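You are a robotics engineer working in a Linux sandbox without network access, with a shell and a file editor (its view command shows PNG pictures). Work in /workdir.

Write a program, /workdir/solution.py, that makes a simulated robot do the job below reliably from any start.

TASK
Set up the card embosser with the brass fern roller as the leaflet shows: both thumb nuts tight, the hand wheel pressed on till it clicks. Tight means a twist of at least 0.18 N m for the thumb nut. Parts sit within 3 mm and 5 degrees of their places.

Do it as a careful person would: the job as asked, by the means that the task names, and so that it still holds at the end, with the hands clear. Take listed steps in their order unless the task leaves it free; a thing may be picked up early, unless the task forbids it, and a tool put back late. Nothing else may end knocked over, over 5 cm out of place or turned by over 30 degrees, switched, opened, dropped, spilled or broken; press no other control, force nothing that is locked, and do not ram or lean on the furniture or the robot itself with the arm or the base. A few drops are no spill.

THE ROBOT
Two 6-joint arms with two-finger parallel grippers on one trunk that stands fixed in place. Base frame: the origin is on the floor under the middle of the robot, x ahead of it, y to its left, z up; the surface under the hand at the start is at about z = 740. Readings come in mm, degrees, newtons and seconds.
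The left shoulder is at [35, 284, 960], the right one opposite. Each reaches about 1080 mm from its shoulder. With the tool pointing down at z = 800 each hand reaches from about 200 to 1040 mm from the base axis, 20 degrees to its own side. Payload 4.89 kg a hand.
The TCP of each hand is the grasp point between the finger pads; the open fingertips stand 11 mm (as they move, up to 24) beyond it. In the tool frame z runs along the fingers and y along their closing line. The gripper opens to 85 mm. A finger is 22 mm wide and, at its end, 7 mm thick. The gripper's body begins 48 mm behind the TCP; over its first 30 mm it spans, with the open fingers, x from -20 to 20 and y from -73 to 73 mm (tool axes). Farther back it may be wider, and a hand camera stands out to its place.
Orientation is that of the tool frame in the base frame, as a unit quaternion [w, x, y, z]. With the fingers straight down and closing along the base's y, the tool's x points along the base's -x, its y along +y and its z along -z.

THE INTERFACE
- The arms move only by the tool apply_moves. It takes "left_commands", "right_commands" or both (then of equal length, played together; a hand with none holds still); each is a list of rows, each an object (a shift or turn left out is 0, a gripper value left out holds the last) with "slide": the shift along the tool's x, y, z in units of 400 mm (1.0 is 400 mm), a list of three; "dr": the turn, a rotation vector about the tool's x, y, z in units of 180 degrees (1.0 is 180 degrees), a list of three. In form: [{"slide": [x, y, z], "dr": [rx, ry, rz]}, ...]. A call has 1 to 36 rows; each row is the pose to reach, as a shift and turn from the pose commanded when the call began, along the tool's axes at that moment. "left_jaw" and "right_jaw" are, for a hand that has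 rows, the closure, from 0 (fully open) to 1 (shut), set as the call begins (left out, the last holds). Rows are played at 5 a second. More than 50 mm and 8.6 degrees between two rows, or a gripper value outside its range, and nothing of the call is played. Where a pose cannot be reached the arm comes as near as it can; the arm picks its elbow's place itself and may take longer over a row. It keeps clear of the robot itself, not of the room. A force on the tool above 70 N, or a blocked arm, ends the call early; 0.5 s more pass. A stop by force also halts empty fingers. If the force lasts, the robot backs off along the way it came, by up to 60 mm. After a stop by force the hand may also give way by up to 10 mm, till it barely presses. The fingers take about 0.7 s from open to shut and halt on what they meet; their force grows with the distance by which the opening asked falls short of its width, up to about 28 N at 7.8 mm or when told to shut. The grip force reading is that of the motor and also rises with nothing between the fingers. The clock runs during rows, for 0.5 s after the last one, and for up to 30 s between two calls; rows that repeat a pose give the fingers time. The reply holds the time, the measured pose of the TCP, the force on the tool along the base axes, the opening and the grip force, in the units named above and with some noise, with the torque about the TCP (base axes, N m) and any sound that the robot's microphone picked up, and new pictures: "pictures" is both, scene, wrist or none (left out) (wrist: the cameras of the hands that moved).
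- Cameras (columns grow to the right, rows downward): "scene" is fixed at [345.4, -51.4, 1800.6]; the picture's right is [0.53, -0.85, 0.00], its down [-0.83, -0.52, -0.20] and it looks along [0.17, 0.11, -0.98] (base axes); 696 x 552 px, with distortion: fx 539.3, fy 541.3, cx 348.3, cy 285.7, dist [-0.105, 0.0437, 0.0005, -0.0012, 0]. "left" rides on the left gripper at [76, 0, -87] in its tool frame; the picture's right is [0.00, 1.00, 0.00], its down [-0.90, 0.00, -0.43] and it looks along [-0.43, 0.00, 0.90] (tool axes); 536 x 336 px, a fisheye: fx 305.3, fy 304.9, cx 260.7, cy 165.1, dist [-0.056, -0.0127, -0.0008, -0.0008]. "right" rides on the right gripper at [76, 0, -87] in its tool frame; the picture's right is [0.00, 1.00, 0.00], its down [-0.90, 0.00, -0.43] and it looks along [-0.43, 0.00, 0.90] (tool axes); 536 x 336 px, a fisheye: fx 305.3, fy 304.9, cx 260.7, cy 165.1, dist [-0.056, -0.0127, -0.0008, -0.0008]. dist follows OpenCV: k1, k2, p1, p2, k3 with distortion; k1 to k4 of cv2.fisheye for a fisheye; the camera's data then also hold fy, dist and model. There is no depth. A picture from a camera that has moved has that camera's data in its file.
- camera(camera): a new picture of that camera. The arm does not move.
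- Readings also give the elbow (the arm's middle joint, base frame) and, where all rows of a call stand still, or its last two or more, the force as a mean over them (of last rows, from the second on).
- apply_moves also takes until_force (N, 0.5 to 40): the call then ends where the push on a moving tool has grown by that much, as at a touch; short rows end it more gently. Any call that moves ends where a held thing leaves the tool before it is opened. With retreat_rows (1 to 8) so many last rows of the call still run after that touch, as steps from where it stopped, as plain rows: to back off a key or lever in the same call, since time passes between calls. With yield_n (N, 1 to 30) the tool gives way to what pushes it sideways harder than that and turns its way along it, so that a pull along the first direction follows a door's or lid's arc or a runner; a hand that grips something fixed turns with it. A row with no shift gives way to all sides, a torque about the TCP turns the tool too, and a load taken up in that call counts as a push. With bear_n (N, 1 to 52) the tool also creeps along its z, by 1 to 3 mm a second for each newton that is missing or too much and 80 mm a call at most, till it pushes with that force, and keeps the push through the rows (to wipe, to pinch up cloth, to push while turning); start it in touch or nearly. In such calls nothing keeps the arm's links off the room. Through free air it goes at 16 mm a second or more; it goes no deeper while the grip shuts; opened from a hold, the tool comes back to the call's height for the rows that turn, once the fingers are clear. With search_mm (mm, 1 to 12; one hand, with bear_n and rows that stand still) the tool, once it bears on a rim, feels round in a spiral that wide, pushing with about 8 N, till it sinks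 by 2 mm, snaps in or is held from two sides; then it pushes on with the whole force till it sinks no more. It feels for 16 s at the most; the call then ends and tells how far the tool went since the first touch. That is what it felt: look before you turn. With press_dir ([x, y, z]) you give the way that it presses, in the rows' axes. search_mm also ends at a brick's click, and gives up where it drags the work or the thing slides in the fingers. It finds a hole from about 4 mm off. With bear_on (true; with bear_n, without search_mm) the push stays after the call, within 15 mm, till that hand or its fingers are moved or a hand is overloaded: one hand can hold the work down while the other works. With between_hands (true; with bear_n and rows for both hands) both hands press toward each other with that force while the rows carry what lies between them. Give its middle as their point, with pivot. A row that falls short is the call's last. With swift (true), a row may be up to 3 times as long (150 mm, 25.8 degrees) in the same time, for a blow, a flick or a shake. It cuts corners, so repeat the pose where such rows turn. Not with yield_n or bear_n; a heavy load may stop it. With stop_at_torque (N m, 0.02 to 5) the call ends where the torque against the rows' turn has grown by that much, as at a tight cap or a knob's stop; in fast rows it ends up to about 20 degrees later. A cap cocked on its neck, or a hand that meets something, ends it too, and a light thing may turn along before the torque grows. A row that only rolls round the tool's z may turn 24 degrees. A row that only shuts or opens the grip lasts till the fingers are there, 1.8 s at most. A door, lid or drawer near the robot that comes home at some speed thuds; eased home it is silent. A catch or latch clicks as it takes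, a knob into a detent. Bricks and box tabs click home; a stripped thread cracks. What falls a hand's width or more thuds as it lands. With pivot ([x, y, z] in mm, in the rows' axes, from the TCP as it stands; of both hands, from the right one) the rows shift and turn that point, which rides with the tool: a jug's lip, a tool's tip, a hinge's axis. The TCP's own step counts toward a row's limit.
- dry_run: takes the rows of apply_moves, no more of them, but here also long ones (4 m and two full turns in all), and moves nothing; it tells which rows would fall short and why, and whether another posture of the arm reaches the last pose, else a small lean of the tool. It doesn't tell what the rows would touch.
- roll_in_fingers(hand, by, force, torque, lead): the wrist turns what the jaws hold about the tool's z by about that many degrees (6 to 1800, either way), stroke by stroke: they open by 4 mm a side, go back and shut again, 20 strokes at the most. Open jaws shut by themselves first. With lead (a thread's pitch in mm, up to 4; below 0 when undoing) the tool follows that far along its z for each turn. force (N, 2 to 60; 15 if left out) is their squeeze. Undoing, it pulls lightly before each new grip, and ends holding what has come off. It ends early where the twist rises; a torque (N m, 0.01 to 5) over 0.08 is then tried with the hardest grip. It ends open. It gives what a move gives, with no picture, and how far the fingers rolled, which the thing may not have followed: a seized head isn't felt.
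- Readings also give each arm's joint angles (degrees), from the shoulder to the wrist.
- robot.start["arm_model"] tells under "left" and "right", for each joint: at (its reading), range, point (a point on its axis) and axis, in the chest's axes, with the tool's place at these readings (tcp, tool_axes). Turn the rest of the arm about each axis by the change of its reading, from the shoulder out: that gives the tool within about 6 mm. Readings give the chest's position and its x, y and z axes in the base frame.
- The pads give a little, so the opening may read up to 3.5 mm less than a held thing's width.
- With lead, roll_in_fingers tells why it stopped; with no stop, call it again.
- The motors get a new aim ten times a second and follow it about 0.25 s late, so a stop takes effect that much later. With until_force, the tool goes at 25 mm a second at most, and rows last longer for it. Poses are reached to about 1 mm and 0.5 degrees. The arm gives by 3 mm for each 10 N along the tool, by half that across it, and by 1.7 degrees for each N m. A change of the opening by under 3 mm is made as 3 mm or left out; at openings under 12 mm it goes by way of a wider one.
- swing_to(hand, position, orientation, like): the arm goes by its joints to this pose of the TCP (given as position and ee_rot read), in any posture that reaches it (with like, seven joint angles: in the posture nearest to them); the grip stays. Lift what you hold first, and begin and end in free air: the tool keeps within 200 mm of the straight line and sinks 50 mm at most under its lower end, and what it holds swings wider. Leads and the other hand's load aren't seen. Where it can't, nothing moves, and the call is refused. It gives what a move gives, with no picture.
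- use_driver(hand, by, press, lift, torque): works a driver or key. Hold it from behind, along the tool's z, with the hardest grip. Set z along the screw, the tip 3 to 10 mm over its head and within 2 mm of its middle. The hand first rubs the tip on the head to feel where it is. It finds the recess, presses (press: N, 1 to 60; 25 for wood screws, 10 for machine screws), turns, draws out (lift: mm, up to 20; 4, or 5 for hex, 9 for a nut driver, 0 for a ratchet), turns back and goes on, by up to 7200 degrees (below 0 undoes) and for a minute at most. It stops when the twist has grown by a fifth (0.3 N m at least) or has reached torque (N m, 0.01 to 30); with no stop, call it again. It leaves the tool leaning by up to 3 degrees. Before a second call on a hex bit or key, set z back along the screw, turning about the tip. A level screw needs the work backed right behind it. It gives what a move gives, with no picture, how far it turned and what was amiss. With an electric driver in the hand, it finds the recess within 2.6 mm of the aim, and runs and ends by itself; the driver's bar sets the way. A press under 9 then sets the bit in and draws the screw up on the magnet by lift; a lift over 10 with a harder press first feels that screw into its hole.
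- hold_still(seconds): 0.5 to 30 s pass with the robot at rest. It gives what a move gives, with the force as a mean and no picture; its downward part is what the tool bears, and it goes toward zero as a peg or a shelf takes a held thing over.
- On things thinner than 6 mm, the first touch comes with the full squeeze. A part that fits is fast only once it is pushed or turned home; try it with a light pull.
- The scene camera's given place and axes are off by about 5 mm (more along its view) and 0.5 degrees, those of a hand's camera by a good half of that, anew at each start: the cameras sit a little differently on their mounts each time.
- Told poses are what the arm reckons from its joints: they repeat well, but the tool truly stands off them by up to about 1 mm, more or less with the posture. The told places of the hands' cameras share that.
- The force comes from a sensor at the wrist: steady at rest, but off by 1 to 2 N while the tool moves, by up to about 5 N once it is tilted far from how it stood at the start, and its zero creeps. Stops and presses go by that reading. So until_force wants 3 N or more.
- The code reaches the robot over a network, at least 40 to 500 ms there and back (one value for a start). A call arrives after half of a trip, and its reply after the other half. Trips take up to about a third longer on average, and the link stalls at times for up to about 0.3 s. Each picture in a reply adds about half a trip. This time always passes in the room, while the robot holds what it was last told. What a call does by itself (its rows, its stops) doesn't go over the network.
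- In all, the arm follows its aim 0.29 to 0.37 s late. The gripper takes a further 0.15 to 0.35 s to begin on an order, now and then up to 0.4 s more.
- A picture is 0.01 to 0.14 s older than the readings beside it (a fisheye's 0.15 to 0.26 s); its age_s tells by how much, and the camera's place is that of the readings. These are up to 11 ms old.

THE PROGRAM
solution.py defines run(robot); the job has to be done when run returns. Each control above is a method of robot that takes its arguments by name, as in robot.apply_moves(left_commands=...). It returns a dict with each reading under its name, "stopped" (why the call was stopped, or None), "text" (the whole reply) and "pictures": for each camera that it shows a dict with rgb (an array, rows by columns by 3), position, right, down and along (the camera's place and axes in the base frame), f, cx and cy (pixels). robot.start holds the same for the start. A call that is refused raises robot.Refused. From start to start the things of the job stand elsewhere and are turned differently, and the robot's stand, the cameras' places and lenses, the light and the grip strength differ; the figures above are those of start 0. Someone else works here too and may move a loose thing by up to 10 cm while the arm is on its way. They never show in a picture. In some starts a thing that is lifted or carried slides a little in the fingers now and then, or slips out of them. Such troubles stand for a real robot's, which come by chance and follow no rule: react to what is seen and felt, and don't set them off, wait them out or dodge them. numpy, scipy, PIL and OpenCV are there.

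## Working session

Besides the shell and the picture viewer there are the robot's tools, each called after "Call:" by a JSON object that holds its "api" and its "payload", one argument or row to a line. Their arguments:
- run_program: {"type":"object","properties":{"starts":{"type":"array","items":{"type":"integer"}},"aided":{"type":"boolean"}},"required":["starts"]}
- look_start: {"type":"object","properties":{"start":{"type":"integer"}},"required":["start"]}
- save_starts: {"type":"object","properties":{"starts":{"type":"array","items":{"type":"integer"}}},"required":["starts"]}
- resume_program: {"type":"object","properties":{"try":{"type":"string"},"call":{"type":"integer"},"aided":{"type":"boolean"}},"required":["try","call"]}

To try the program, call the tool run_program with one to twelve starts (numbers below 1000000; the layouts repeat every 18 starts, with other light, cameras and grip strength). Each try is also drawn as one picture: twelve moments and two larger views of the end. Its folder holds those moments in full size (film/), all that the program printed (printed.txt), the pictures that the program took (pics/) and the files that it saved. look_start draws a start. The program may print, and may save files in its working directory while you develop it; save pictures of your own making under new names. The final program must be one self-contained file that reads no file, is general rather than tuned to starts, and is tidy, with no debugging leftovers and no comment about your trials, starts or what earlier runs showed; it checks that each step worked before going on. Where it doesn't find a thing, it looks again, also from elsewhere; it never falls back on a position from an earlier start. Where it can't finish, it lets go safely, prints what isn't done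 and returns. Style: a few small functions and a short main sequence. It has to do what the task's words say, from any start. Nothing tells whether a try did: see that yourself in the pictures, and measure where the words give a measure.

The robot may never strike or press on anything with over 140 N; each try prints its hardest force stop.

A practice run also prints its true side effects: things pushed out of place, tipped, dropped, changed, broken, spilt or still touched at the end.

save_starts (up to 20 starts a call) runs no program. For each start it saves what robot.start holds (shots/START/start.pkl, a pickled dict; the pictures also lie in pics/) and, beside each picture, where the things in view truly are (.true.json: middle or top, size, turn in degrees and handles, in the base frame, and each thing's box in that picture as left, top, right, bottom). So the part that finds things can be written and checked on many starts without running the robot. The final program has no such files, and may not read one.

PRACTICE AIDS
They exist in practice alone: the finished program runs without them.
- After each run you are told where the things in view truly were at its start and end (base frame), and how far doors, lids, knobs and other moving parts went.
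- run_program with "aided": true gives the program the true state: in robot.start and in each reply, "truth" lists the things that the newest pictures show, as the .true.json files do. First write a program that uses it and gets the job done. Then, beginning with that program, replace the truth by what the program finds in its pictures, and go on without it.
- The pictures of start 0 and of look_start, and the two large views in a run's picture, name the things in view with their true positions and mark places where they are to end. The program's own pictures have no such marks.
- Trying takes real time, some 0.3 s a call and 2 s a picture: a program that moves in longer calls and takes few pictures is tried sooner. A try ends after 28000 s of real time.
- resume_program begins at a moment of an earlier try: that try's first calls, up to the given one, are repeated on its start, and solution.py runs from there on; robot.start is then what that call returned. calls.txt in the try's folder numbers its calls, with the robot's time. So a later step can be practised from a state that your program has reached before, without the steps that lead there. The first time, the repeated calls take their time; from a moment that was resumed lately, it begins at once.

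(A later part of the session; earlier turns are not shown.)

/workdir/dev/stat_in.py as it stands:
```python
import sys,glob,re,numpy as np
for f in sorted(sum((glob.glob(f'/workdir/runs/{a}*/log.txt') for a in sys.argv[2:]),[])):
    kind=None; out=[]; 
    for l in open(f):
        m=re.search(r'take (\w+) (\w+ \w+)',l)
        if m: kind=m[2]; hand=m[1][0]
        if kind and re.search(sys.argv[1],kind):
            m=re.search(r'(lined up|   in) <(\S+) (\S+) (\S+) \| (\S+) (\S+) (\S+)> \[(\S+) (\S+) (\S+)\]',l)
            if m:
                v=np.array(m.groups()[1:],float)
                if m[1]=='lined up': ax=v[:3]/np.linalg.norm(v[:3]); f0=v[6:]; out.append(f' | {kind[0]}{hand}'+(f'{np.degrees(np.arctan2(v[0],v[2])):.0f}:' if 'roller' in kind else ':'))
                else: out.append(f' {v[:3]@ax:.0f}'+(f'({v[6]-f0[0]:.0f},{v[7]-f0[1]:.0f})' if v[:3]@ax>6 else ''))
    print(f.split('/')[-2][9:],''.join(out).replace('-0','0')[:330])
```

```bash
cd /workdir && cat src/d_arm.py src/e_bench.py
```

```text
# ---------------------------------------------------------------- the arms

REACH = 810         # upper arm and forearm, a little short of straight
MOST_LEAN = 63
CAMERA = pose((76, 0, -87), (0, -25.5, 0))
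BALL = np.array([p / norm(p) for p in box(*[(-1, 0, 1)] * 3) if p.any()])
DETOURS = sorted(box((0, -60, -140, -240), (0, -80, 80), (0, 40, 100, 170, 260)), key=norm)


@lru_cache
def hand_skin(width):
    """Points all over the gripper at this opening, in the tool's axes."""
    tip, half = fingertip(width), width / 2
    boxes = [((-20, 20), (-60 - half / 3, 60 + half / 3), (-96, -50)), ((-56, -30), (-19, 19), (-123, -85)),
             ((62, 97), (-14, 14), (-118, -85))]
    for s in SIDES:
        boxes += [((-11, 11), (s * half, s * (half + 7.5)), (tip - 38, tip)),
                  ((-9, 9), (s * (half + 7), s * (half + 14)), (tip - 40, tip - 6)),
                  ((-17, 17), (s * half, s * (half + 32)), (tip - 70, tip - 43))]
    return np.vstack([skin(*b) for b in boxes] + [drum('z', 38, range(-200, -100, 12), sides=16)])


def aimed(place, yaw=0, lean=0):
    """A tool pose that points down, turned by yaw and then leaning ahead."""
    return pose(place) @ about('z', yaw) @ about('y', -lean) @ DOWN


def lean_of(T):
    return angle_between(T[:3, 2], -UP)


class Hand:
    def __init__(self, robot, name):
        self.robot, self.name, self.side = robot, name, 1 if name == 'left' else -1
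        self.base = np.add(robot.start['chest position'], robot.start['arm_model'][name]['point'][0])
        self.home = aimed((440, self.side * 470, 1060))
        self.frame = None               # the embosser's frame as this hand reckons it
        self.load = self.hold = None    # the part it holds, and that part's pose in the tool's axes
        self.lost = None                # a part that has just slipped out
        self.read(robot.start)
        self.mount = inv(camera_axes(self.picture, self.at[:3, 3])) @ camera_axes(self.picture, self.picture['position'])

    def read(self, reply):
        w, *xyz = reply[self.name + '_ee_rot']
        self.at = pose(reply[self.name + '_position'], Rotation.from_quat([*xyz, w]).as_rotvec(degrees=True))
        self.width = reply[self.name + '_gripper_width']
        self.force = np.array(reply[self.name + '_force'])
        self.torque = np.array(reply[self.name + '_ft_torque'])
        self.stopped, self.heard = reply.get('stopped'), str(reply.get('heard', ''))
        self.picture = reply.get('pictures', {}).get(self.name)
        self.reply = reply  #DEV

    def heading(self, T):
        """The way the arm points, seen from above, at a tool pose."""
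        x, y = (T[:3, 3] - 242 * T[:3, 2] - self.base)[:2]
        return np.degrees(np.arctan2(y, x) + self.side * np.arcsin(min(134 / np.hypot(x, y), 1)))

    def roll(self, T):
        """How far the last joint is turned from its middle at a tool pose."""
        yaw = np.degrees(np.arctan2(-T[1, 0] - T[0, 1], T[1, 1] - T[0, 0]))
        return (yaw - self.heading(T) + 180) % 360 - 180

    def wrist(self, T):
        """The wrist's three joints at a tool pose, outermost first."""
        heading = np.radians(self.heading(T))
        across = np.array([-np.sin(heading), np.cos(heading), 0])
        outer, ahead = T[:3, 3] - 242 * T[:3, 2], np.cross(T[:3, 2], across)
        second = outer - 100 * ahead / norm(ahead)
        return np.array([outer, second, second + self.side * 134 * across])

    def stretch(self, T):
        return norm(self.wrist(T)[2] - self.base)

    def effort(self, T):
        """What a tool pose costs in stretch, lean and roll; infinite where the arm can't take it."""
        stretch, lean, roll = self.stretch(T), lean_of(T), abs(self.roll(T))
        if stretch > REACH or lean > MOST_LEAN or roll > 155:
            return np.inf
        return stretch / 30 + max(stretch - 770, 0) / 3 + lean / 2 + roll / 15

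    def room(self, T, width, obstacles, load=()):
        """How much room the hand, its wrist and its load have at a tool pose."""
        bodies = carry(T, np.vstack([hand_skin(round(width)), *load])), np.vstack(self.wrist(T)[:, None] + 64 * BALL)
        return min(clearance(points, obstacles) for points in bodies)

    def line(self, A, B, step=40):
        """Poses from A to B that are one row apart. The wrist unwinds rather than pass through its limit."""
        def numbers(T):
            axis = np.cross(-UP, T[:3, 2])
            return np.r_[T[:3, 3], axis / (norm(axis) + 1e-12) * lean_of(T), self.heading(T) + self.roll(T)]
        a, b = numbers(A), numbers(B)
        count = int(max(norm((b - a)[:3]) / step, (norm((b - a)[3:6]) + abs(b - a)[6]) / 8)) + 1
        return [pose(x[:3], x[3:6]) @ about('z', x[6]) @ DOWN for x in np.linspace(a, b, count + 1)[1:]]

    def drawn_in(self, T):
        """The pose, moved toward the shoulder as far as is needed to reach it."""
        inward = np.r_[(self.base - T[:3, 3])[:2], 0]
        for _ in range(4):
            T = pose(max(self.stretch(T) - REACH + 3, 0) * inward / norm(inward)) @ T
        return T

    def route(self, goal, width, obstacles):
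        """The shortest way to the goal, with two corners at most, that keeps clear of the obstacles.
        It passes close to them only near its ends, unless there is no other way."""
        load = [carry(self.hold, self.load.kind.skin)] if self.load else []
        ends = [(T, self.room(T, width, obstacles, load)) for T in (self.at, goal)]

        def clear(A, B, margin):
            return all(self.stretch(T) < REACH + 4 and self.room(T, width, obstacles, load)
                       >= min(margin, *(room - 1 + max(apart(T, end) - 20, 0) / 8 for end, room in ends))
                       for T in self.line(A, B, 15))

        corners = [[end] + [self.drawn_in(pose(shift) @ end) for shift in DETOURS[1:]] for end, _ in ends]
        reached = lru_cache(None)(lambda end, i, margin: i == 0 or clear(corners[end][0], corners[end][i], margin))
        ways = [((i, j), (self.at, A, B, goal)) for (i, A), (j, B) in product(*map(enumerate, corners))]
        ways.sort(key=lambda way: sum(map(apart, way[1], way[1][1:])))
        for margin, ((i, j), stops) in product((15, 6), ways):
            if reached(0, i, margin) and reached(1, j, margin) and clear(*stops[1:3], margin):
                return [T for A, B in zip(stops, stops[1:]) if A is not B for T in self.line(A, B) + [B]]
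        raise Trouble(f'the {self.name} hand has no clear way')

    def play(self, poses, width=None, **options):
        """Moves through the poses, and stops early where the robot does."""
        if width is not None:
            options[self.name + '_jaw'] = float(np.clip((84.8 - width) / 84.8, 0, 1))
        for first in range(0, len(poses), 36):
            steps = [inv(self.at) @ T for T in poses[first:first + 36]]
            rows = [{'slide': list(T[:3, 3] / 400), 'dr': list(turn_of(T) / 180)} for T in steps]
            try:
                self.read(self.robot.apply_moves(**{self.name + '_commands': rows}, **options))
            except self.robot.Refused as refusal:
                raise Trouble(f'a move was refused: {refusal}')
            if self.stopped or self.heard:  #DEV
                log('   stopped:', str(self.stopped)[:100], self.heard)  #DEV
            if self.load and (self.width < 8 or 'left the tool' in str(self.stopped)):
                self.lost, self.load = self.load, None
                self.lost.at = self.at @ self.hold
                raise Trouble(f'the {self.lost.kind.name} slipped out of the fingers')
            if self.stopped:
                break

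    def go(self, goal, step=40, **options):
        self.play(self.line(self.at, goal, step) + [goal], **options)

    def settle(self, goal):
        """Goes to a pose, and corrects what is left of the error."""
        for _ in range(3):
            self.go(goal, step=15)
            if apart(self.at, goal) < 0.4:
                break

    def bear(self, force, way=-UP, rows=5):
        self.play([self.at] * rows, bear_n=force, press_dir=list(self.at[:3, :3].T @ way))

    def look(self):
        self.play([self.at], pictures='wrist')
        tip, half = fingertip(self.width), self.width / 2
        fingers = [Solid(box((-w, w), (s * half, s * (half + thick)), z)).at(self.at) for s in SIDES
                   for w, thick, z in ((11, 12, (tip - 40, tip)), (18, 32, (tip - 80, tip - 38)))]
        return View(self.picture, self.at[:3, 3], self.mount, fingers)


# ---------------------------------------------------------------- what lies where

class Bench:
    """What is known of the things on the bench."""

    def __init__(self, robot):
        self.hands = [Hand(robot, 'left'), Hand(robot, 'right')]
        self.frame = None
        self.fixed = [TABLE_TOP]    # solids to keep clear of that are no parts
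        self.tall = []              # solids that hide what is behind them: the frame and the leaflet
        self.stands = {}            # the cradle and the chock
        self.loose, self.fitted = [], []

    def furnish(self, frame, leaflet=None):
        self.frame, self.tall = frame, placed(FRAME, frame)
        self.fixed = [TABLE_TOP, WALL.at(frame), *self.tall]
        if leaflet is not None:
            self.tall += placed(LEAFLET, leaflet)
            self.fixed += placed(LEAFLET_BULK, leaflet)

    def note_stand(self, part):
        if part.kind in STANDS and abs(part.at[2, 3] - TABLE - part.kind.stand) < 3:
            self.stands[part.kind] = placed(STANDS[part.kind], part.at)

    def parts(self, but=None):
        return [solid for part in self.loose + self.fitted if part is not but for solid in part.solids]

    def obstacles(self, but=None):
        return [*self.fixed, *chain(*self.stands.values()), *self.parts(but)]

    def covers(self, but=None):
        return self.tall + self.parts(but)

    def shows(self, view, point, but=None):
        """Whether a point is over the bench, with nothing known on the sight line to it."""
        place = carry(inv(self.frame), point)
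        return ((place[:2] > BENCH[0]).all() and (place[:2] < BENCH[1]).all() and 0 < place[2] < 170
                and first_crossing(self.covers(but) + view.fingers, view.eye, point)[0] > 1.01)

    def travel(self, hand, goal, width=None):
        """Moves a hand through free air, with the other one out of the way."""
        other = self.hands[self.hands[0] is hand]
        if apart(other.at, other.home) > 30 and goal is not hand.home:
            self.travel(other, other.home)
        hand.play(hand.route(goal, max(hand.width, width or 0), self.obstacles(hand.load)), width)
        if apart(hand.at, goal) > 8:
            raise Trouble(f'the {hand.name} hand was stopped on its way')

    def look_from(self, hand, T):
        self.travel(hand, T, 85)
        return hand.look()

    def viewpoints(self, hand, target, ways):
        """Of the ways (yaw, lean, distance) to look at a point, the tool poses that are free and in reach."""
        obstacles = self.obstacles()
        for yaw, lean, distance in ways:
            T = backed(aimed(target, yaw, lean) @ pose(turn=turn_of(CAMERA)), distance) @ inv(CAMERA)
            if hand.effort(T) < np.inf and hand.stretch(T) < REACH - 10 and hand.room(T, 85, obstacles) > 15:
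                yield T


def find_frame(bench):
    for x, y in ((600, 0), (560, 110), (560, -110), (640, 50)):
        view = bench.look_from(bench.hands[1], aimed((x, y, 1110), lean=-3))
        corners = np.vstack([solid.points for solid in FRAME])
        starts = [T for blob in blobs(view, 'pure green') for T, _ in headings(view, blob, corners, np.eye(4), 60)]
        fits = [fit([view], FRAME, T, (20, 20, 0, 0, 0, 10), (12, 8, 4, 2)) for T in starts]
        frame, score = max(fits, key=lambda f: f[1], default=(None, 0))
        log('frame', score, frame)  #DEV
        if score > 0.45:
            return bench.furnish(frame)
    raise Trouble('the frame is not to be seen')


def find_leaflet(bench, views):
    """Finds the leaflet that stands behind the frame, so as to keep clear of it. False if it doesn't show."""
    starts = [bench.frame @ pose((x, y, 0)) for x in (85, 115) for y in range(-150, 151, 25)]
    fits = [fit(views, LEAFLET, T, (20, 20, 0, 0, 0, 4), (14, 6, 3), placed(FRAME, bench.frame)) for T in starts]
    leaflet, score = max(fits, key=lambda f: f[1])
    log('leaflet', score, leaflet, sorted(round(f[1], 2) for f in fits)[-4:])  #DEV
    bench.furnish(bench.frame, leaflet)
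    return score > 0.4


def calibrate(bench, hand):
    """Looks at the empty frame from several sides to learn its place and how the camera is mounted."""
    views = []
    for yaw, leans, distances in ((-60, (10, 25, 40), (270, 330)), (0, (-15, 0, 15), (300, 350)), (0, (30, 40), (230, 270)),
                                  (50, (0, 15, 30), (220, 260)), (90, (10, 25), (230, 290))):
        ways = product([-hand.side * yaw], leans, distances)
        views += [bench.look_from(hand, T) for T in islice(bench.viewpoints(hand, carry(bench.frame, (0, 0, 70)), ways), 1)]
    hand.frame, score = fit(views, FRAME, bench.frame, (5, 5, 0, 0, 0, 2), (10, 6, 3, 2, 2),
                            mount_spread=(2, 2, 5, 0.3, 0.3, 0.3))
    log('calibrated', hand.name, len(views), score, hand.frame, hand.mount)  #DEV
    if score < 0.35:
        raise Trouble(f"the {hand.name} camera's pictures of the frame don't agree")


# From where the bench is looked over: the hand, its place in the frame's axes and its yaw.
LOOKOUTS = ((1, -130, -260, 0), (0, -150, 230, 0), (1, -170, 0, 0), (1, 40, -400, 45), (0, 40, 400, -45),
            (1, -40, -160, 80), (0, -40, 160, -80))


def look_round(bench):
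    for which, x, y, yaw in LOOKOUTS:
        hand = bench.hands[which]
        yield bench.look_from(hand, hand.drawn_in(aimed(carry(bench.frame, (x, y, 320)), yaw)))


def survey(bench, views):
    """Goes through pictures of the bench till all the parts have been seen well."""
    kinds, seen = [kind for kind, _ in STEPS], []
    for count, view in enumerate(views, 1):
        seen = distinct(seen + [part for kind in set(kinds) for part in resting([view], kind, bench.shows, bench.tall)])
        parts = [part for kind in set(kinds) for part in [p for p in seen if p.kind is kind][:kinds.count(kind)]]
        log('survey', [(p.kind.name, round(p.score, 2), p.at) for p in seen])  #DEV
        if count >= 2 and len(parts) == len(kinds) and min(part.score for part in parts) > 0.45:
            break
    bench.loose = parts
    for part in parts:
        bench.note_stand(part)


def close_views(bench, part):
    """Two pictures of a part's place from near by and from different sides. They show the wheel's faces."""
    covers, points = bench.covers(part), carry(part.at, part.kind.skin)
    spots = []
    for hand in bench.hands:
        for T in bench.viewpoints(hand, part.middle, product(range(-135, 136, 45), (-10, 15, 35, 50), (210, 280, 350))):
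            eye = (T @ CAMERA)[:3, 3]
            hidden = np.mean(first_crossing(covers, eye, points) < 1)
            cost = hand.effort(T) + 80 * hidden + norm(eye - part.middle) / 10 + abs(lean_of(T) - 15) + np.random.uniform(0, 6)
            if part.kind is WHEEL:
                cost += 2 * max(30 - abs(angle_between(eye - part.middle, part.at[:3, 1]) - 90), 0)
            spots.append((cost, hand, T, eye - part.middle))
    pairs = [(a[0] + b[0] + abs(angle_between(a[3], b[3]) - 55) / 2, a[1], a[2], b[2])
             for a, b in product(spots, spots) if a[1] is b[1] and angle_between(a[3], b[3]) > 25]
    _, hand, *poses = min(pairs, key=lambda pair: pair[0], default=(0, None))
    return [bench.look_from(hand, T) for T in sorted(poses, key=lambda T: apart(T, hand.at))]


def recognise(bench, views, part, seat):
    """The part as the pictures show it, or None. It may lie at rest, in its seat, where it was, or anyhow."""
    kind, covers = part.kind, bench.covers(part)

    def shows(view, point):
        return bench.shows(view, point, part)

    def near(hint):
        return Part(kind, *fit(views, kind.solids, hint, (3,) * 6, (8, 4, 2), covers))

    def propped(parts):
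        return [Part(kind, p.at, 0.8 * p.score) for p in parts
                if abs(clearance(carry(p.at, kind.corners), bench.obstacles(part))) < 3]

    found = resting(views, kind, shows, covers) + propped([near(part.at)])
    if apart(part.at, bench.frame @ seat) < 100:
        found.append(near(bench.frame @ way_in(kind, seat, 0 if part.fast else kind.slack / 2)))
    if max((p.score for p in found), default=0) < 0.45:
        found += propped(askew(views, kind, shows, covers))
    others = [other for other in bench.loose + bench.fitted if other is not part and other.kind is kind]
    found = [p for p in distinct(found) if all(norm(p.middle - other.middle) > 15 for other in others)]
    log('recognise', kind.name, part.at, [(round(p.score, 2), p.at) for p in found])  #DEV
    return max(found, key=lambda p: p.score - norm(p.middle - part.middle) / 500, default=None)


def inspect(bench, part, seat):
    """Looks at a part from near by and notes how it lies. False if it isn't there."""
    for _ in range(3):
        views = close_views(bench, part)
        seen = recognise(bench, views, part, seat) if views else None
        keep(bench, views, part, seen)  #DEV
        if not seen:
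            return False
        as_thought = norm(seen.middle - part.middle) < 40 and part.kind.askance(seen.at, part.at) < 30
        part.at, part.score = seen.at, seen.score
        bench.note_stand(part)
        if as_thought:
            break
    return True


def patches(bench, view, part):
    """Places where a picture shows the part's paint, in about its size, on nothing that is known."""
    for blob in blobs(view, part.kind.paint):
        far = view.on_level(middle(blob), TABLE + 10)
        point = view.eye + (far - view.eye) * min(first_crossing(bench.covers(part), view.eye, far, 0)[0] - 0.03, 1)
        if bench.shows(view, point, part) and lay_on(view, blob, part.kind.body, pose(point))[1] > 0.2:
            yield point


def find(bench, part, seat):
    """Finds a part where it was, or else anywhere on the bench."""
    if inspect(bench, part, seat):
        return
    tried = []
    for view in look_round(bench):
        for point in list(patches(bench, view, part)):
            if sum(norm(point - other) < 30 for other in tried) < 2:
                tried.append(point)
                part.at = pose(point)
                if inspect(bench, part, seat):
                    return
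    raise Trouble(f'the {part.kind.name} is not to be seen')
```

```bash
cd /workdir && cat src/f_plan.py src/z_dev.py; cat build.sh exp.sh
```

```text
# ---------------------------------------------------------------- choosing hands and grips

LIFT = 40           # how far a part is lifted before it is carried
DROP = 2.5          # how far a part may be let fall where the fingers meet the table first
STAND_OFF = 45      # from this far back the hand comes to a grip
LINE_UP = 12        # this far clear of the embosser a part is lined up with its seat
UNWOUND, WOUND = 145, -120      # a stroke on a nut takes the wrist from one of these rolls to the other


@dataclass(eq=False)
class Plan:
    cost: float
    hand: Hand
    grip: Grip
    start: np.ndarray = None    # the part where it lies, in axes that suit the grip
    goal: np.ndarray = None     # the part where it is taken to


def by_cost(plans):
    return sorted((plan for plan in plans if plan.cost < np.inf), key=lambda plan: plan.cost)


def from_above(at, grip):
    return lean_of(at @ grip.tool) < MOST_LEAN and carry(at, grip.tips)[:, 2].min() > TABLE + 1.2


def grip_room(hand, at, grip, obstacles):
    """How much room a hand has while it comes to a part that lies so, grips it and lifts it."""
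    tool = at @ grip.tool
    stages = [(backed(tool, back), grip.opening) for back in (0, 20, STAND_OFF)]
    stages += [(raised(tool, lift), grip.width) for lift in (0, LIFT / 2, LIFT)]
    if max(hand.effort(T) for T, _ in stages) == np.inf or hand.room(tool, grip.opening, [TABLE_TOP]) < 1:
        return -np.inf
    return min(hand.room(*stage, [s for s in obstacles if s is not TABLE_TOP]) for stage in stages)


def takes(bench, part, choices):
    """The ways in which a hand reaches these grips on a part where it lies, whatever stands round it."""
    starts = [(part.at @ turn, grip) for turn, grip in product(part.kind.turns, choices)]
    return by_cost(Plan(grip.cost + hand.effort(start @ grip.tool), hand, grip, start)
                   for start, grip in starts if from_above(start, grip) for hand in bench.hands)


def with_room(plans, part, obstacles):
    """Those of the plans that have room to take the part; the less room, the more they cost."""
    for plan in plans:
        room = grip_room(plan.hand, plan.start, plan.grip, obstacles)
        if room > 2.5 and plan.hand.room(plan.start @ plan.grip.tool, plan.grip.opening, part.solids) > 2:
            plan.cost += 2 * max(12 - room, 0)
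            yield plan


def skewed(plans, obstacles):
    """The roomiest of the plans, each with the hand turned a little off square to the part in many ways."""
    for plan in sorted(plans, key=lambda plan: grip_room(plan.hand, plan.start, plan.grip, obstacles))[-10:]:
        tips = pose((0, 0, fingertip(plan.grip.width) - 4))
        for turn in box(range(-12, 13, 6), range(-8, 9, 4), range(-16, 17, 8)):
            skew = norm(turn[::2])
            grip = Grip(plan.grip.tool @ tips @ pose(turn=turn) @ inv(tips), plan.grip.width + skew / 8, plan.grip.cost)
            if from_above(plan.start, grip):
                yield Plan(plan.cost + skew, plan.hand, grip, plan.start)


def hemmed_in(bench, part):
    """Whether no hand could take a part where it lies, were the embosser built."""
    obstacles = [*bench.fixed, *chain(*bench.stands.values()), ASSEMBLED.at(bench.frame)]
    return not any(with_room(takes(bench, part, part.kind.moving), part, obstacles))


def seating(hand, kind, grip, seat, obstacles):
    """How a hand that holds a part so best brings it into its seat. The cost is infinite if it can't."""
    def poses(goal):
        return [way_in(kind, goal, distance) @ grip.tool for distance in (0, kind.entry + LINE_UP)]

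    def cost(goal):
        unwound = abs(hand.roll(goal @ grip.tool) - UNWOUND) / 5 if kind is NUT else 0
        return max(map(hand.effort, poses(goal))) + unwound

    goals = [hand.frame @ seat @ turn for turn in kind.turns]
    for plan in by_cost(Plan(cost(goal), hand, grip, goal=goal) for goal in goals if from_above(goal, grip)):
        room = min(hand.room(T, grip.width + 6, obstacles) for T in poses(plan.goal))
        if room > 1.5:
            plan.cost += 3 * max(4 - room, 0)
            return plan
    return Plan(np.inf, hand, grip)


def plan_fitting(bench, part, seat, obstacles, tries=12):
    """The best way to take a part straight to its seat, or None."""
    ending = lru_cache(None)(lambda hand, grip: seating(hand, part.kind, grip, seat, obstacles))
    plans = [Plan(p.cost + ending(p.hand, p.grip).cost, p.hand, p.grip, p.start, ending(p.hand, p.grip).goal)
             for p in takes(bench, part, part.kind.fitting)]
    return next(iter(by_cost(islice(with_room(by_cost(plans), part, obstacles), tries))), None)


def free_places(bench, part):
    """Places in the open on the bench, the handiest first."""
    others = [s for s in bench.obstacles(part) if s is not TABLE_TOP]
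    places = [np.r_[carry(bench.frame, (x, y, 0))[:2], TABLE]
              for x, y in product((-130, -100, -60, -20), range(-340, 341, 40))]
    gaps = [clearance(place[None] + 10 * UP, others, 100) for place in places]
    costs = [norm(place - part.at[:3, 3]) / 8 + norm(place - bench.frame[:3, 3]) / 8 - gap
             for place, gap in zip(places, gaps)]
    return [places[i] for i in np.argsort(costs)[:10] if gaps[i] > 40]


@lru_cache(None)
def laid(kind, rank, grip):
    """How a part in this grip is best laid in the rest of this rank, or None if it can't be."""
    lying = [kind.lying(*kind.rests[rank][:2]) @ turn for turn in kind.turns]
    return min((T for T in lying if from_above(raised(T, TABLE + DROP), grip)), default=None,
               key=lambda T: lean_of(T @ grip.tool))


def turnings(bench, part, rank, obstacles, skew=False):
    """The ways with room to take a part so that it can be laid in the rest of this rank."""
    ways = takes(bench, part, [grip for grip in part.kind.moving if laid(part.kind, rank, grip) is not None])
    plans = [Plan(way.cost + lean_of(goal @ way.grip.tool) / 2, way.hand, way.grip, way.start, goal)
             for way in (skewed(ways, obstacles) if skew else ways) if (goal := laid(part.kind, rank, way.grip)) is not None]
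    return with_room(by_cost(plans), part, obstacles)


def plan_moving(bench, part, seat):
    """A way to lay a part down in the open, in the handiest rest that can be had, so that it can be taken further."""
    kind, obstacles, places = part.kind, bench.obstacles(part), free_places(bench, part)
    others = [solid for solid in obstacles if solid is not TABLE_TOP]

    def leads_on(moved, rank):
        return (plan_fitting(bench, moved, seat, obstacles, 1)
                or any(any(turnings(bench, moved, better, obstacles)) for better in range(rank)))

    for skew, rank in product((False, True), range(len(kind.rests))):
        for plan, place in product(by_cost(islice(turnings(bench, part, rank, obstacles, skew), 12))[:4], places):
            goals = [pose(place, (0, 0, yaw)) @ plan.goal for yaw in range(0, 360, 30)]
            for goal in sorted(goals, key=lambda goal: plan.hand.effort(goal @ plan.grip.tool)):
                if (grip_room(plan.hand, raised(goal, DROP), plan.grip, obstacles) > 10
                        and clearance(carry(goal, kind.skin), others) >= 20 and leads_on(Part(kind, goal), rank)):
                    return Plan(plan.cost, plan.hand, plan.grip, plan.start, goal)
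    raise Trouble(f'no hand can take the {kind.name} where it lies')


import pickle as _pickle, sys as _sys, time as _time


def _fmt(a):
    if isinstance(a, np.ndarray) and a.shape == (4, 4):
        return '<' + ' '.join(f'{v:.1f}' for v in a[:3, 3]) + ' | ' + ' '.join(f'{v:.1f}' for v in turn_of(a)) + '>'
    if isinstance(a, np.ndarray):
        return '[' + ' '.join(f'{v:.2f}' for v in a.ravel()) + ']'
    if isinstance(a, (list, tuple)):
        return '(' + ', '.join(_fmt(v) for v in a) + ')'
    if isinstance(a, (float, np.floating)):
        return f'{a:.2f}'
    return str(a)


_clock, _count, _live = [0], [0], __name__ != 'solution'
_read = Hand.read


def _timed(self, reply):
    _clock[0] = reply.get('clock', 0)
    _read(self, reply)


Hand.read = _timed


def log(*args):
    if _live or getattr(log, 'on', False):
        _say(f'{_clock[0]:5.0f}', *[_fmt(a) for a in args])


_print = print


def _say(*args, end='\n'):
    _print(*args, end=end, file=open('log.txt', 'a') if _live else _sys.stdout)


def print(*args):
    _print(f'{_clock[0]:.0f}', *args)
    if _live:
        _say(f'{_clock[0]:5.0f} !!', *args)


def _plain(ss):
    return [s.__dict__ for s in ss]


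def _views(views):
    return [({k: v for k, v in view.lens.items()}, view.told[:3, 3].copy(), view.mount.copy(), _plain(view.fingers)) for view in views]


def keep(bench, views, part, seen):
    if _live:
        _count[0] += 1
        name = f'k{_count[0]:03d}_inspect'
        parts = lambda ps: [(p.kind.name, p.at.copy()) for p in ps if p is not part]
        _pickle.dump(dict(views=_views(views), frame=bench.frame, tall=_plain(bench.tall), fixed=_plain(bench.fixed + sum(bench.stands.values(), [])), loose=parts(bench.loose), fitted=parts(bench.fitted),
                          kind=part.kind.name, at=part.at.copy(), seen=seen and (seen.at, seen.score)), open(name + '.pkl', 'wb'))
        _say('   [' + name + ']', end=' ')


def dump(bench):
    if _live:
        _pickle.dump(dict(frame=bench.frame, frames=[h.frame for h in bench.hands], mounts=[h.mount for h in bench.hands], tall=_plain(bench.tall), fixed=_plain(bench.fixed),
                          loose=[(p.kind.name, p.at, p.score) for p in bench.loose], looks=_looks), open('bench.pkl', 'wb'))
        for p in bench.loose:
            log('part', p.kind.name, p.score, p.at, p.middle)


_looks, _look = [], Hand.look


def _noted(self):
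    view = _look(self)
    if len(_looks) < 24:
        _looks.append((self.name, _sys._getframe(2).f_code.co_name, _views([view])[0]))
    return view


Hand.look = _noted
_fit = fit


def fit(views, solids, T, spread, reaches, blockers=(), **options):
    before = _views(views) if 'mount_spread' in options else None
    result = _fit(views, solids, T, spread, reaches, blockers, **options)
    frame = _sys._getframe(1)
    caller = frame.f_code.co_name
    if caller == 'fitted' and spread[4] == 0:
        caller = 'hold'
    if _live and caller in ('take', 'hold', 'line_up', 'calibrate'):
        _count[0] += 1
        name = f'k{_count[0]:03d}_{caller}'
        _pickle.dump(dict(views=before or _views(views), solids=_plain(solids), T=T, spread=spread, reaches=reaches, blockers=_plain(blockers),
                          options=options, result=result), open(name + '.pkl', 'wb'))
        _say('   [' + name + ']', end=' ')
    return result
#!/bin/bash
# build.sh dev|final
cd /workdir/src
if [ "$1" = final ]; then cat [a-y]_*.py | grep -v '#DEV' > ../solution.py; else cat [a-z]_*.py > ../solution.py; fi
python3 -m py_compile ../solution.py && wc -l ../solution.py
#!/bin/bash
# exp.sh file : dev build with an experiment's run() appended
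cd /workdir; cat src/[a-z]_*.py $1 > solution.py; python3 -m py_compile solution.py && wc -l solution.py
```

```bash
cd /workdir && cat src/g_job.py
```

```text
# ---------------------------------------------------------------- handling the parts

TIGHT, AMPLE = 0.21, 0.3        # N m; the task asks for 0.18
FLATS = 24.8        # a nut reads narrower than this when it is held by its flats
# Where a part is tried, in turn, from the place that the pictures give for its seat.
NUDGES = ((0, 0), (0, 0), (0, 1), (0, -1), (1, 0), (-1, 0), (0, 2), (0, -2))


def let_go(hand, opening, distance=STAND_OFF):
    """Opens the fingers so wide and draws them back."""
    if hand.load:
        hand.load.at, hand.load = hand.at @ hand.hold, None
    hand.play([hand.at] * 3 + hand.line(hand.at, backed(hand.at, distance), 15), opening)


def close_on(hand, at, grip, opening):
    """Comes down round a part that lies so and grips it."""
    tool = at @ grip.tool
    above = backed(tool, 22)
    hand.play(hand.line(hand.at, above) + hand.line(above, tool, 6) + [tool], until_force=8)
    if apart(hand.at, tool) < 2.5:
        hand.play([hand.at] * 3, 0)
        log('  gripped', inv(tool) @ hand.at, hand.width, hand.reply[hand.name + '_grasp_force'], hand.force)  #DEV
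        if abs(hand.width - grip.width) < 3.5:
            return
    let_go(hand, opening)
    raise Trouble('the fingers did not close on the part')


def onto_flats(hand, at, grip):
    """Grips a nut anew, turned a little, till the pads lie on two of its flats. Gives the nut's pose."""
    turns, misfit = np.arange(-22, 23, 2), 0
    for _ in range(3):
        if hand.width < FLATS:
            break
        misfit += (26 * np.cos(np.radians(22.5 - abs(turns))) - hand.width) ** 2
        turn = turns[misfit.argmin()]
        at, turns = at @ about('z', turn), (turns - turn + 22.5) % 45 - 22.5
        let_go(hand, grip.opening, 22)
        close_on(hand, at, grip, grip.opening)
    return at


def take(bench, part, plan):
    """Takes a last look at a part, grips it and lifts it."""
    hand, grip = plan.hand, plan.grip
    bench.travel(hand, backed(plan.start @ grip.tool, STAND_OFF), grip.opening)
    at, score = fit([hand.look()], part.kind.solids, plan.start, (2, 2, 0.05, 0, 0, 0.5), (8, 4, 2), bench.covers(part))
    log('take', hand.name, part.kind.name, score, inv(plan.start) @ at, 'tool', at @ grip.tool, lean_of(at @ grip.tool))  #DEV
    if score < part.score / 2 or apart(at, plan.start) > 5:
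        raise Trouble(f'the {part.kind.name} is no longer where it was')
    close_on(hand, at, grip, grip.opening)
    part.at = onto_flats(hand, at, grip) if part.kind is NUT and abs(at[2, 2]) > 0.9 else at
    miss = inv(hand.at) @ part.at @ grip.tool
    hand.load, hand.hold = part, pose(miss[:3, 3] * (1, 0, 1), turn_of(miss) * (0, 1, 0)) @ inv(grip.tool)
    hand.go(raised(hand.at, LIFT), step=15)


def check_hold(hand, view):
    """Measures how the part sits in the fingers, in case it has slid."""
    part, held = hand.load, hand.at @ hand.hold
    axes = pose(carry(held, part.kind.body).mean(0), turn_of(hand.at))

    def fitted(tilt, spread):
        start = axes @ about('y', tilt) @ inv(axes) @ held
        return fit([view], part.kind.solids, start, (2, 0.3, 2, 0, spread, 0), (12, 6, 3, 2), axes=axes)

    level = fitted(0, 0)
    tilted = max((fitted(tilt, 6) for tilt in ((0,) if level[1] > 0.4 else range(-40, 41, 10))), key=lambda f: f[1])
    at, score = tilted if tilted[1] > level[1] + 0.1 else level
    log('  hold', level[1], inv(axes) @ level[0] @ inv(held) @ axes, tilted[1], inv(axes) @ tilted[0] @ inv(held) @ axes)  #DEV
    if score > 0.25:
        hand.hold = inv(hand.at) @ at


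def lower(hand, depth):
    """Lowers the held part till it touches, and lets go of it."""
    hand.go(raised(hand.at, -depth), step=5, until_force=4)
    log('  set down', hand.at @ hand.hold, hand.force)  #DEV
    let_go(hand, hand.width + 12)


def put_down(bench, hand, place):
    bench.travel(hand, raised(place, 25) @ inv(hand.hold))
    check_hold(hand, hand.look())
    hand.go(raised(place, 12) @ inv(hand.hold))
    lower(hand, 16)


def line_up(bench, hand, goal):
    """Brings the held part just short of its seat. Gives the seat as it is seen from there."""
    part = hand.load
    bench.travel(hand, way_in(part.kind, goal, part.kind.entry + LINE_UP) @ inv(hand.hold))
    view = hand.look()
    check_hold(hand, view)
    blockers = placed(part.kind.solids, hand.at @ hand.hold) + bench.parts(part)
    frame, score = fit([view], FRAME, hand.frame, (0.2, 0.2, 0, 0, 0, 0.05), (3, 2), blockers)
    log('  frame here', score, inv(hand.frame) @ frame)  #DEV
    return frame @ inv(hand.frame) @ goal


def turn_about(hand, axes, angle, step, **options):
    """Turns the hand about the z of the given axes."""
    angles = np.linspace(0, angle, int(abs(angle) / step) + 2)[1:]
    hand.play([axes @ about('z', a) @ inv(axes) @ hand.at for a in (*angles, angle)], **options)


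def threaded(hand, stud):
    """Turns the held nut onto its stud, and tries it with a light pull."""
    turn_about(hand, stud, WOUND - hand.roll(hand.at), 8.4, bear_n=4, stop_at_torque=0.1)
    turned = hand.at
    hand.go(raised(turned, 4.5), step=1)
    log('  pulled', hand.at[2, 3] - turned[2, 3], hand.force, inv(stud) @ turned @ hand.hold)  #DEV
    if hand.at[2, 3] > turned[2, 3] + 2:
        return False
    hand.go(raised(hand.at, -3))
    return True


def feed(hand, seat, inward):
    """Moves the held part toward its seat for as long as light touches let it on. Gives the way that is left."""
    goal, short = pose(1.5 * inward) @ seat @ inv(hand.hold), np.inf
    while True:
        hand.go(goal, step=4, until_force=6, yield_n=2)
        before, short = short, (seat - hand.at @ hand.hold)[:3, 3] @ inward
        log('  in', inv(seat) @ hand.at @ hand.hold, hand.force)  #DEV
        if short < hand.load.kind.slack + 2 or short > before - 1:
            return short
        goal = pose((short + 1.5) * inward) @ hand.at


def insert(bench, hand, goal):
    """Brings the held part into its seat by sight and by feel, and lets go of it there."""
    kind = hand.load.kind
    inward = goal[:3, 3] - way_in(kind, goal, 1)[:3, 3]
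    for x, y in NUDGES:
        seat = pose((x, 0, y) if kind is WHEEL else (x, y, 0)) @ line_up(bench, hand, goal)
        hand.settle(way_in(kind, seat, kind.entry + 2) @ inv(hand.hold))
        log('  lined up', inv(seat) @ hand.at @ hand.hold, hand.force)  #DEV
        short = feed(hand, seat, inward)
        if short < max(kind.slack + 2, 5) and (kind is not NUT or threaded(hand, seat)):
            return let_go(hand, hand.width + 7)
        hand.go(pose(-inward * (kind.entry + LINE_UP - short)) @ hand.at, step=15)
    raise Trouble(f'the {kind.name} does not go into its seat')


def fastening(bench, part, seat, choices):
    """The best hand and grip for working on a part in its seat."""
    plans = by_cost(seating(hand, part.kind, grip, seat, bench.obstacles(part)) for hand, grip in product(bench.hands, choices))
    if not plans:
        raise Trouble(f'no hand reaches the {part.kind.name}')
    return plans[0].hand, plans[0].grip, plans[0].goal


def draw_tight(hand, idle):
    """Turns a snug nut on in small steps till the twist is ample or the pads ride off its flats. Gives the twist that it bore."""
    twists, peak = [0], 0
    while len(twists) < 20 and hand.roll(hand.at) > WOUND - 43 and peak < (AMPLE if hand.width < FLATS else TIGHT):
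        turn_about(hand, hand.at, 4, 8)
        twists.append(hand.torque[2] - idle)
        peak = np.mean(sorted(twists)[-2:])
        log('    twist', twists[-1], hand.roll(hand.at), hand.width)  #DEV
    return peak


def tighten(bench, nut, seat):
    """Screws a nut down stroke by stroke. Between strokes the fingers pass over the bridge's handle."""
    hand, grip, at = fastening(bench, nut, seat, NUT.fitting)
    bench.travel(hand, backed(at @ grip.tool, 25), 31)
    for _ in range(10):
        idle = hand.torque[2]
        close_on(hand, raised(at, 1), grip, 31)
        turn_about(hand, hand.at, hand.roll(hand.at) - WOUND, 22.6, stop_at_torque=0.1)
        log('  stroke', hand.roll(hand.at), inv(at @ grip.tool)[:3] @ hand.at[:, 3], hand.force, hand.torque, hand.width)  #DEV
        nut.fast = bool(hand.stopped) and draw_tight(hand, idle) >= TIGHT
        let_go(hand, 31, 25)
        if nut.fast:
            return
        turn_about(hand, hand.at, -((UNWOUND + 10 - hand.roll(hand.at)) // 45 * 45), 22.6)
        at = at @ about('z', hand.roll(hand.at) - hand.roll(at @ grip.tool))
    raise Trouble('the thumb nut does not get tight')


def press_home(bench, wheel, seat):
    """Presses on the wheel's cap with the fingertips, harder and harder till it clicks."""
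    hand, grip, at = fastening(bench, wheel, seat, PRESSING)
    bench.travel(hand, way_in(WHEEL, at, WHEEL.entry + LINE_UP) @ grip.tool, 0)
    hand.go(at @ grip.tool, step=4, until_force=5)
    for force in range(10, 43, 4):
        hand.bear(force, at[:3, 1], 8)
        log('  press', force, inv(at @ grip.tool) @ hand.at, hand.force, hand.heard)  #DEV
        if 'snap' in hand.heard or 'click' in hand.heard:
            wheel.fast = True
            break
    hand.go(pose(-40 * at[:3, 1]) @ hand.at, step=10)


def recover(bench):
    """After a mishap: puts a held part back or down, and reckons where a lost one has fallen."""
    for hand in bench.hands:
        with suppress(Trouble):
            if hand.load:
                put_down(bench, hand, hand.load.at)
        with suppress(Trouble):
            if hand.load:
                lower(hand, 180)
        if hand.lost:
            part, hand.lost = hand.lost, None
            fall = first_crossing(bench.obstacles(part), part.middle, part.middle - UP)[0]
            part.at = raised(part.at, -max(fall - 10, 0))
            let_go(hand, 30, 30)


# ---------------------------------------------------------------- the job

def persist(bench, step, part, seat):
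    """Finds a part and works on it, again and again till the step says that it is done."""
    mishaps = 0
    for _ in range(30):
        try:
            find(bench, part, seat)
            if step(bench, part, seat):
                return
        except Trouble as trouble:
            print(f'Trying again: {trouble}.')
            recover(bench)
            mishaps += 1
            if mishaps == 10:
                break
    raise Trouble(f'the {part.kind.name} could not be fitted')


def move_clear(bench, part, seat):
    """Lays a part in the open if the embosser, once built, would bar the way to it."""
    if not hemmed_in(bench, part):
        return True
    plan = plan_moving(bench, part, seat)
    take(bench, part, plan)
    put_down(bench, plan.hand, plan.goal)


def in_seat(bench, part, seat):
    kind, goal = part.kind, bench.frame @ seat
    off = min(apart(part.at, way_in(kind, goal, short)) for short in np.linspace(0, 0 if part.fast else kind.slack, 7))
    log('in seat?', off, kind.askance(part.at, goal), inv(goal) @ part.at)  #DEV
    return off < 3 and kind.askance(part.at, goal) < 5


def fit_part(bench, part, seat):
    """Takes a part one move nearer to being in its seat, and fast where it has to be. True if it is so already."""
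    fasten = {NUT: tighten, WHEEL: press_home}.get(part.kind)
    if not in_seat(bench, part, seat):
        part.fast = False
        fitting = plan_fitting(bench, part, seat, bench.obstacles(part))
        plan = fitting or plan_moving(bench, part, seat)
        take(bench, part, plan)
        (insert if fitting else put_down)(bench, plan.hand, plan.goal)
    elif fasten and not part.fast:
        fasten(bench, part, seat)
    else:
        return True


def prepare(bench):
    find_frame(bench)
    lookouts = look_round(bench)
    views = list(islice(lookouts, 2))
    if not find_leaflet(bench, views) and not find_leaflet(bench, views + [next(lookouts)]):
        raise Trouble('the leaflet is not to be seen')
    for hand in bench.hands:
        calibrate(bench, hand)
    bench.frame = bench.hands[1].frame
    find_leaflet(bench, views)
    survey(bench, chain(views, lookouts))
    dump(bench)  #DEV


def assemble(bench):
    for part in bench.loose:
        if hemmed_in(bench, part):
            with suppress(Trouble):
                persist(bench, move_clear, part, dict(STEPS)[part.kind])
    for kind, seat in STEPS:
        place = bench.frame @ seat
        part = min((p for p in bench.loose if p.kind is kind), key=lambda p: apart(p.at, place), default=Part(kind, place))
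        persist(bench, fit_part, part, seat)
        bench.loose = [p for p in bench.loose if p is not part]
        bench.fitted.append(Part(kind, place))


def run(robot):
    bench = Bench(robot)
    try:
        prepare(bench)
        assemble(bench)
        print('The embosser is set up.')
    except Trouble as trouble:
        print(f'Stopped: {trouble}. Not fitted:', ', '.join(kind.name for kind, _ in STEPS[len(bench.fitted):]))
    for hand in bench.hands:
        with suppress(Trouble):
            bench.travel(hand, hand.home)
```

```bash
cd /workdir && for s in 79 81 82 83 84 85 86 87 89; do echo "== $s"; grep -E "twist|press |!!" runs/023_start$s/log.txt | awk '{ if ($2=="twist") printf "%s(%s) ", $3, $5; else print }' | cut -c1-260; done
```

```text
== 79
  283 !! Trying again: the pressure block slipped out of the fingers.
0.20(23.90) 0.20(23.90) 0.26(23.90) 0.36(24.30) 0.14(23.90) 0.13(23.90) 0.23(23.90) 0.25(23.90) 0.37(23.90)   777   press 10 <-1.1 -0.8 0.2 | 0.2 0.5 -0.1> [-0.50 -9.10 0.90] 
  780   press 14 <-1.3 -1.0 0.4 | 0.2 0.7 -0.1> [-0.70 -14.60 1.40] 
  782   press 18 <-1.4 -0.9 0.4 | 0.3 0.8 -0.1> [-0.20 -17.40 1.40] 
  785   press 22 <-2.2 -0.8 0.8 | 0.4 1.0 0.0> [-0.80 -23.30 1.40] snap
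  797 !! The embosser is set up.
== 81
0.24(23.90) 0.33(23.90) 0.37(23.90) 0.22(23.90) 0.24(23.90) 0.31(23.90) 0.38(23.90)   713   press 10 <-1.0 0.0 0.7 | 0.3 0.3 0.0> [-0.30 -11.60 -4.30] 
  715   press 14 <-1.1 -0.2 0.8 | 0.2 0.4 0.1> [-1.70 -13.90 -4.20] 
  718   press 18 <-1.4 -0.2 0.7 | 0.2 0.6 0.1> [-1.90 -18.00 -4.20] 
  720   press 22 <-2.3 -0.3 0.9 | 0.1 0.7 -0.0> [-1.90 -21.80 -2.10] snap
  732 !! The embosser is set up.
== 82
0.08(25.50) 0.12(25.50) 0.12(25.50) 0.00(25.20) -0.10(24.40) 0.13(24.10) 0.17(24.10) 0.18(24.10) 0.23(24.10) 0.35(24.10) 0.45(24.10) 0.42(24.10) 0.42(24.10)   738   press 10 <-0.4 -0.1 0.3 | -0.2 0.3 0.1> [-2.80 -11.10 0.90] 
  741   press 14 <-0.5 0.0 0.4 | 0.1 0.4 0.2> [-1.90 -13.90 0.60] 
  743   press 18 <-0.7 -0.1 0.5 | 0.0 0.7 0.3> [-2.70 -18.80 0.90] 
  746   press 22 <-1.7 0.3 0.9 | 0.1 0.8 0.3> [-3.80 -21.90 0.90] snap
  756 !! The embosser is set up.
== 83
  258 !! Trying again: the pressure block is no longer where it was.
  333 !! Trying again: the bridge plate slipped out of the fingers.
0.29(24.00) 0.36(24.00) 0.20(24.00) 0.23(24.00) 0.35(24.00) 0.39(24.00)   870   press 10 <-0.5 -0.5 0.6 | 0.0 0.3 0.3> [-1.70 -10.40 -0.20] 
  873   press 14 <-0.8 -0.7 0.6 | 0.2 0.4 0.4> [-2.60 -13.40 -0.40] 
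  875   press 18 <-1.1 -0.8 0.6 | 0.1 0.4 0.5> [-3.00 -17.40 -0.30] 
  878   press 22 <-2.0 -0.9 1.1 | -0.0 0.5 0.4> [-4.70 -21.90 1.80] snap
  887 !! The embosser is set up.
== 84
0.17(24.10) 0.12(24.10) 0.17(24.10) 0.22(24.10) 0.30(24.10) 0.37(24.10)   518 !! Trying again: the thumb nut slipped out of the fingers.
0.12(24.10) 0.19(24.10) 0.24(24.10) 0.25(24.10) 0.37(24.10)   741   press 10 <-0.6 -0.3 0.5 | -0.4 0.4 0.3> [0.20 -10.20 0.40] 
  743   press 14 <-0.8 -0.3 0.6 | -0.3 0.7 0.2> [0.30 -13.40 0.00] 
  746   press 18 <-2.2 -0.2 1.0 | -0.4 0.8 0.3> [0.90 -17.30 -0.30] snap
  757 !! The embosser is set up.
== 85
0.40(23.90) 0.41(24.40) 0.17(23.90) 0.21(23.90) 0.31(23.90) 0.36(23.90)   788   press 10 <-0.2 -0.6 -0.0 | -0.0 0.3 -0.1> [0.60 -10.50 -1.90] 
  790   press 14 <-0.4 -0.7 0.0 | -0.1 0.4 -0.0> [-1.20 -13.90 -2.00] 
  793   press 18 <-0.5 -0.9 -0.0 | -0.0 0.5 -0.1> [-1.30 -17.00 -1.90] 
  795   press 22 <-1.5 -0.3 0.5 | 0.2 0.8 0.0> [-3.30 -22.40 -1.70] snap
  807 !! The embosser is set up.
== 86
  195 !! Trying again: the pressure block is no longer where it was.
0.14(24.00) 0.16(24.00) 0.23(24.00) 0.26(24.00) 0.40(24.00) 0.18(24.00) 0.19(24.00) 0.29(24.00) 0.30(24.00) 0.40(24.00)   702   press 10 <-0.4 -0.9 0.8 | 0.2 0.5 0.4> [-1.90 -11.70 1.20] 
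  704   press 14 <-0.5 -0.9 0.7 | 0.3 0.6 0.4> [-1.10 -13.70 1.20] 
  707   press 18 <-0.8 -1.0 0.8 | 0.2 0.9 0.4> [-1.80 -19.10 1.20] 
  709   press 22 <-1.7 -0.8 1.2 | 0.2 0.9 0.4> [-3.80 -23.00 2.90] snap
  718 !! The embosser is set up.
== 87
  246 !! Trying again: the pressure block slipped out of the fingers.
-0.02(25.20) 0.05(24.00) 0.06(24.00) 0.07(24.00) 0.11(24.00) 0.09(24.00) 0.13(24.00) 0.15(24.00) 0.20(24.00) 0.31(24.00) 0.30(24.00) 0.10(24.00) 0.18(24.00) 0.17(24.00) 0.26(24.00) 0.26(24.00) 0.36(24.00)   841   press 10 <-0.5 0.8 0.2 | -0.1 0.1 -0.1> [0.10 -
  844   press 14 <-0.9 0.5 0.3 | -0.1 0.4 -0.1> [-0.60 -13.50 0.60] 
  846   press 18 <-1.0 0.4 0.5 | -0.2 0.3 -0.1> [-2.30 -16.90 2.30] 
  849   press 22 <-1.7 0.5 0.5 | -0.2 0.6 -0.2> [-3.10 -21.50 2.90] snap
  859 !! The embosser is set up.
== 89
-0.02(24.10) 0.00(24.10) 0.00(24.10) 0.01(24.10) 0.06(24.10) 0.05(24.10) 0.13(24.10) 0.17(24.10) 0.20(24.10) 0.32(24.10) 0.30(24.50) 0.08(24.10) 0.10(24.10) 0.18(24.10) 0.21(24.10) 0.25(24.10) 0.27(24.10) 0.40(24.50)   769   press 10 <-1.2 -0.5 0.2 | -0.0 0.2 
  772   press 14 <-1.4 -0.8 0.4 | -0.0 0.4 -0.1> [-1.20 -15.50 3.90] 
  774   press 18 <-1.6 -0.8 0.3 | 0.0 0.6 0.1> [0.20 -17.90 1.90] 
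  777   press 22 <-2.8 -0.7 0.3 | -0.1 0.7 0.0> [-1.50 -24.00 4.10] snap
  789 !! The embosser is set up.
```

```bash
cd /workdir && python3 dev/stat_in.py roller 023; python3 dev/stat_in.py 'block|bridge' 023; python3 dev/stat_in.py 'nut|wheel' 023; ls runs/023_start81 | head -80 | tr '\n' ' '
```

```text
79  | rl0: 1 | fl0: 1
81  | rl0: 1 | fl0: 1
82  | rl0: 0 | fl0: 2 2
83  | rl10: 1 | fl10: 34(-1,0) 1
84  | rl0: 26(0,1) 1 | fl0: 1
85  | rl-1: 1 | fl0: 1
86  | rl0: 50(-1,1) 1 | fl-1: 1
87  | rl0: 1 | fl0: 0
89  | rl1: 0 | fl1: 1
79  | pr: 0 | pr: 0 | br: 0
81  | pr: 0 | pr: 0 | br: 0
82  | pl: 0 | pr: 0 | br: 0
83  | pl: 1 | pr: 1 | br: 0
84  | pr: 0 | pr: 1 | br: 0
85  | pr: 0 | pr: 0 | br: 0
86  | pl: 1 | pr: 0 | br: 0
87  | pl: 0 | pr: 2 2 | bl: 1
89  | pl: 0 | pl: -1 | br: 0
79  | tr: 4 | tr: 4 | hr: 1
81  | tl: 5 | tr: 4 | hr: 1
82  | tl: 5 | tr: 5 | hr: 1
83  | tl: 4 | tr: 4 | hr: 12(0,-2) 12(0,-2) | hr: 13(0,-2) 13(1,-1) | hr: 12(0,-2) 11(0,1) 12(-1,0) | hr: 12(0,-2) 13(0,-2) | hr: 12(0,-2) 12(0,-2) | hr: 1
84  | tl: 5 | tr: 5 | hr: 1
85  | tl: 5 | tr: 5 | hr: 13(-1,1) 2
86  | tl: 4 | tr: 5 | hr: 0
87  | tl: 5 | tr: 5 | hr: 14(0,-2) 14(0,-2) | hr: 13(1,-1) 14(1,-2) | hr: 2
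89  | tr: 4 | tr: 5 | hr: 1
bench.pkl calls.txt film film.png k001_calibrate.pkl k002_calibrate.pkl k003_inspect.pkl k004_take.pkl k005_hold.pkl k006_line_up.pkl k007_inspect.pkl k008_inspect.pkl k009_take.pkl k010_hold.pkl k011_line_up.pkl k012_inspect.pkl k013_inspect.pkl k014_take.pkl k015_hold.pkl k016_line_up.pkl k017_inspect.pkl k018_inspect.pkl k019_inspect.pkl k020_take.pkl k021_hold.pkl k022_line_up.pkl k023_inspect.pkl k024_inspect.pkl k025_take.pkl k026_hold.pkl k027_line_up.pkl k028_inspect.pkl k029_inspect.pkl k030_take.pkl k031_hold.pkl k032_line_up.pkl k033_inspect.pkl k034_inspect.pkl k035_inspect.pkl k036_take.pkl k037_hold.pkl k038_line_up.pkl k039_inspect.pkl k040_inspect.pkl k041_inspect.pkl k042_take.pkl k043_hold.pkl k044_line_up.pkl k045_inspect.pkl k046_inspect.pkl log.txt pics printed.txt solution.py 
```

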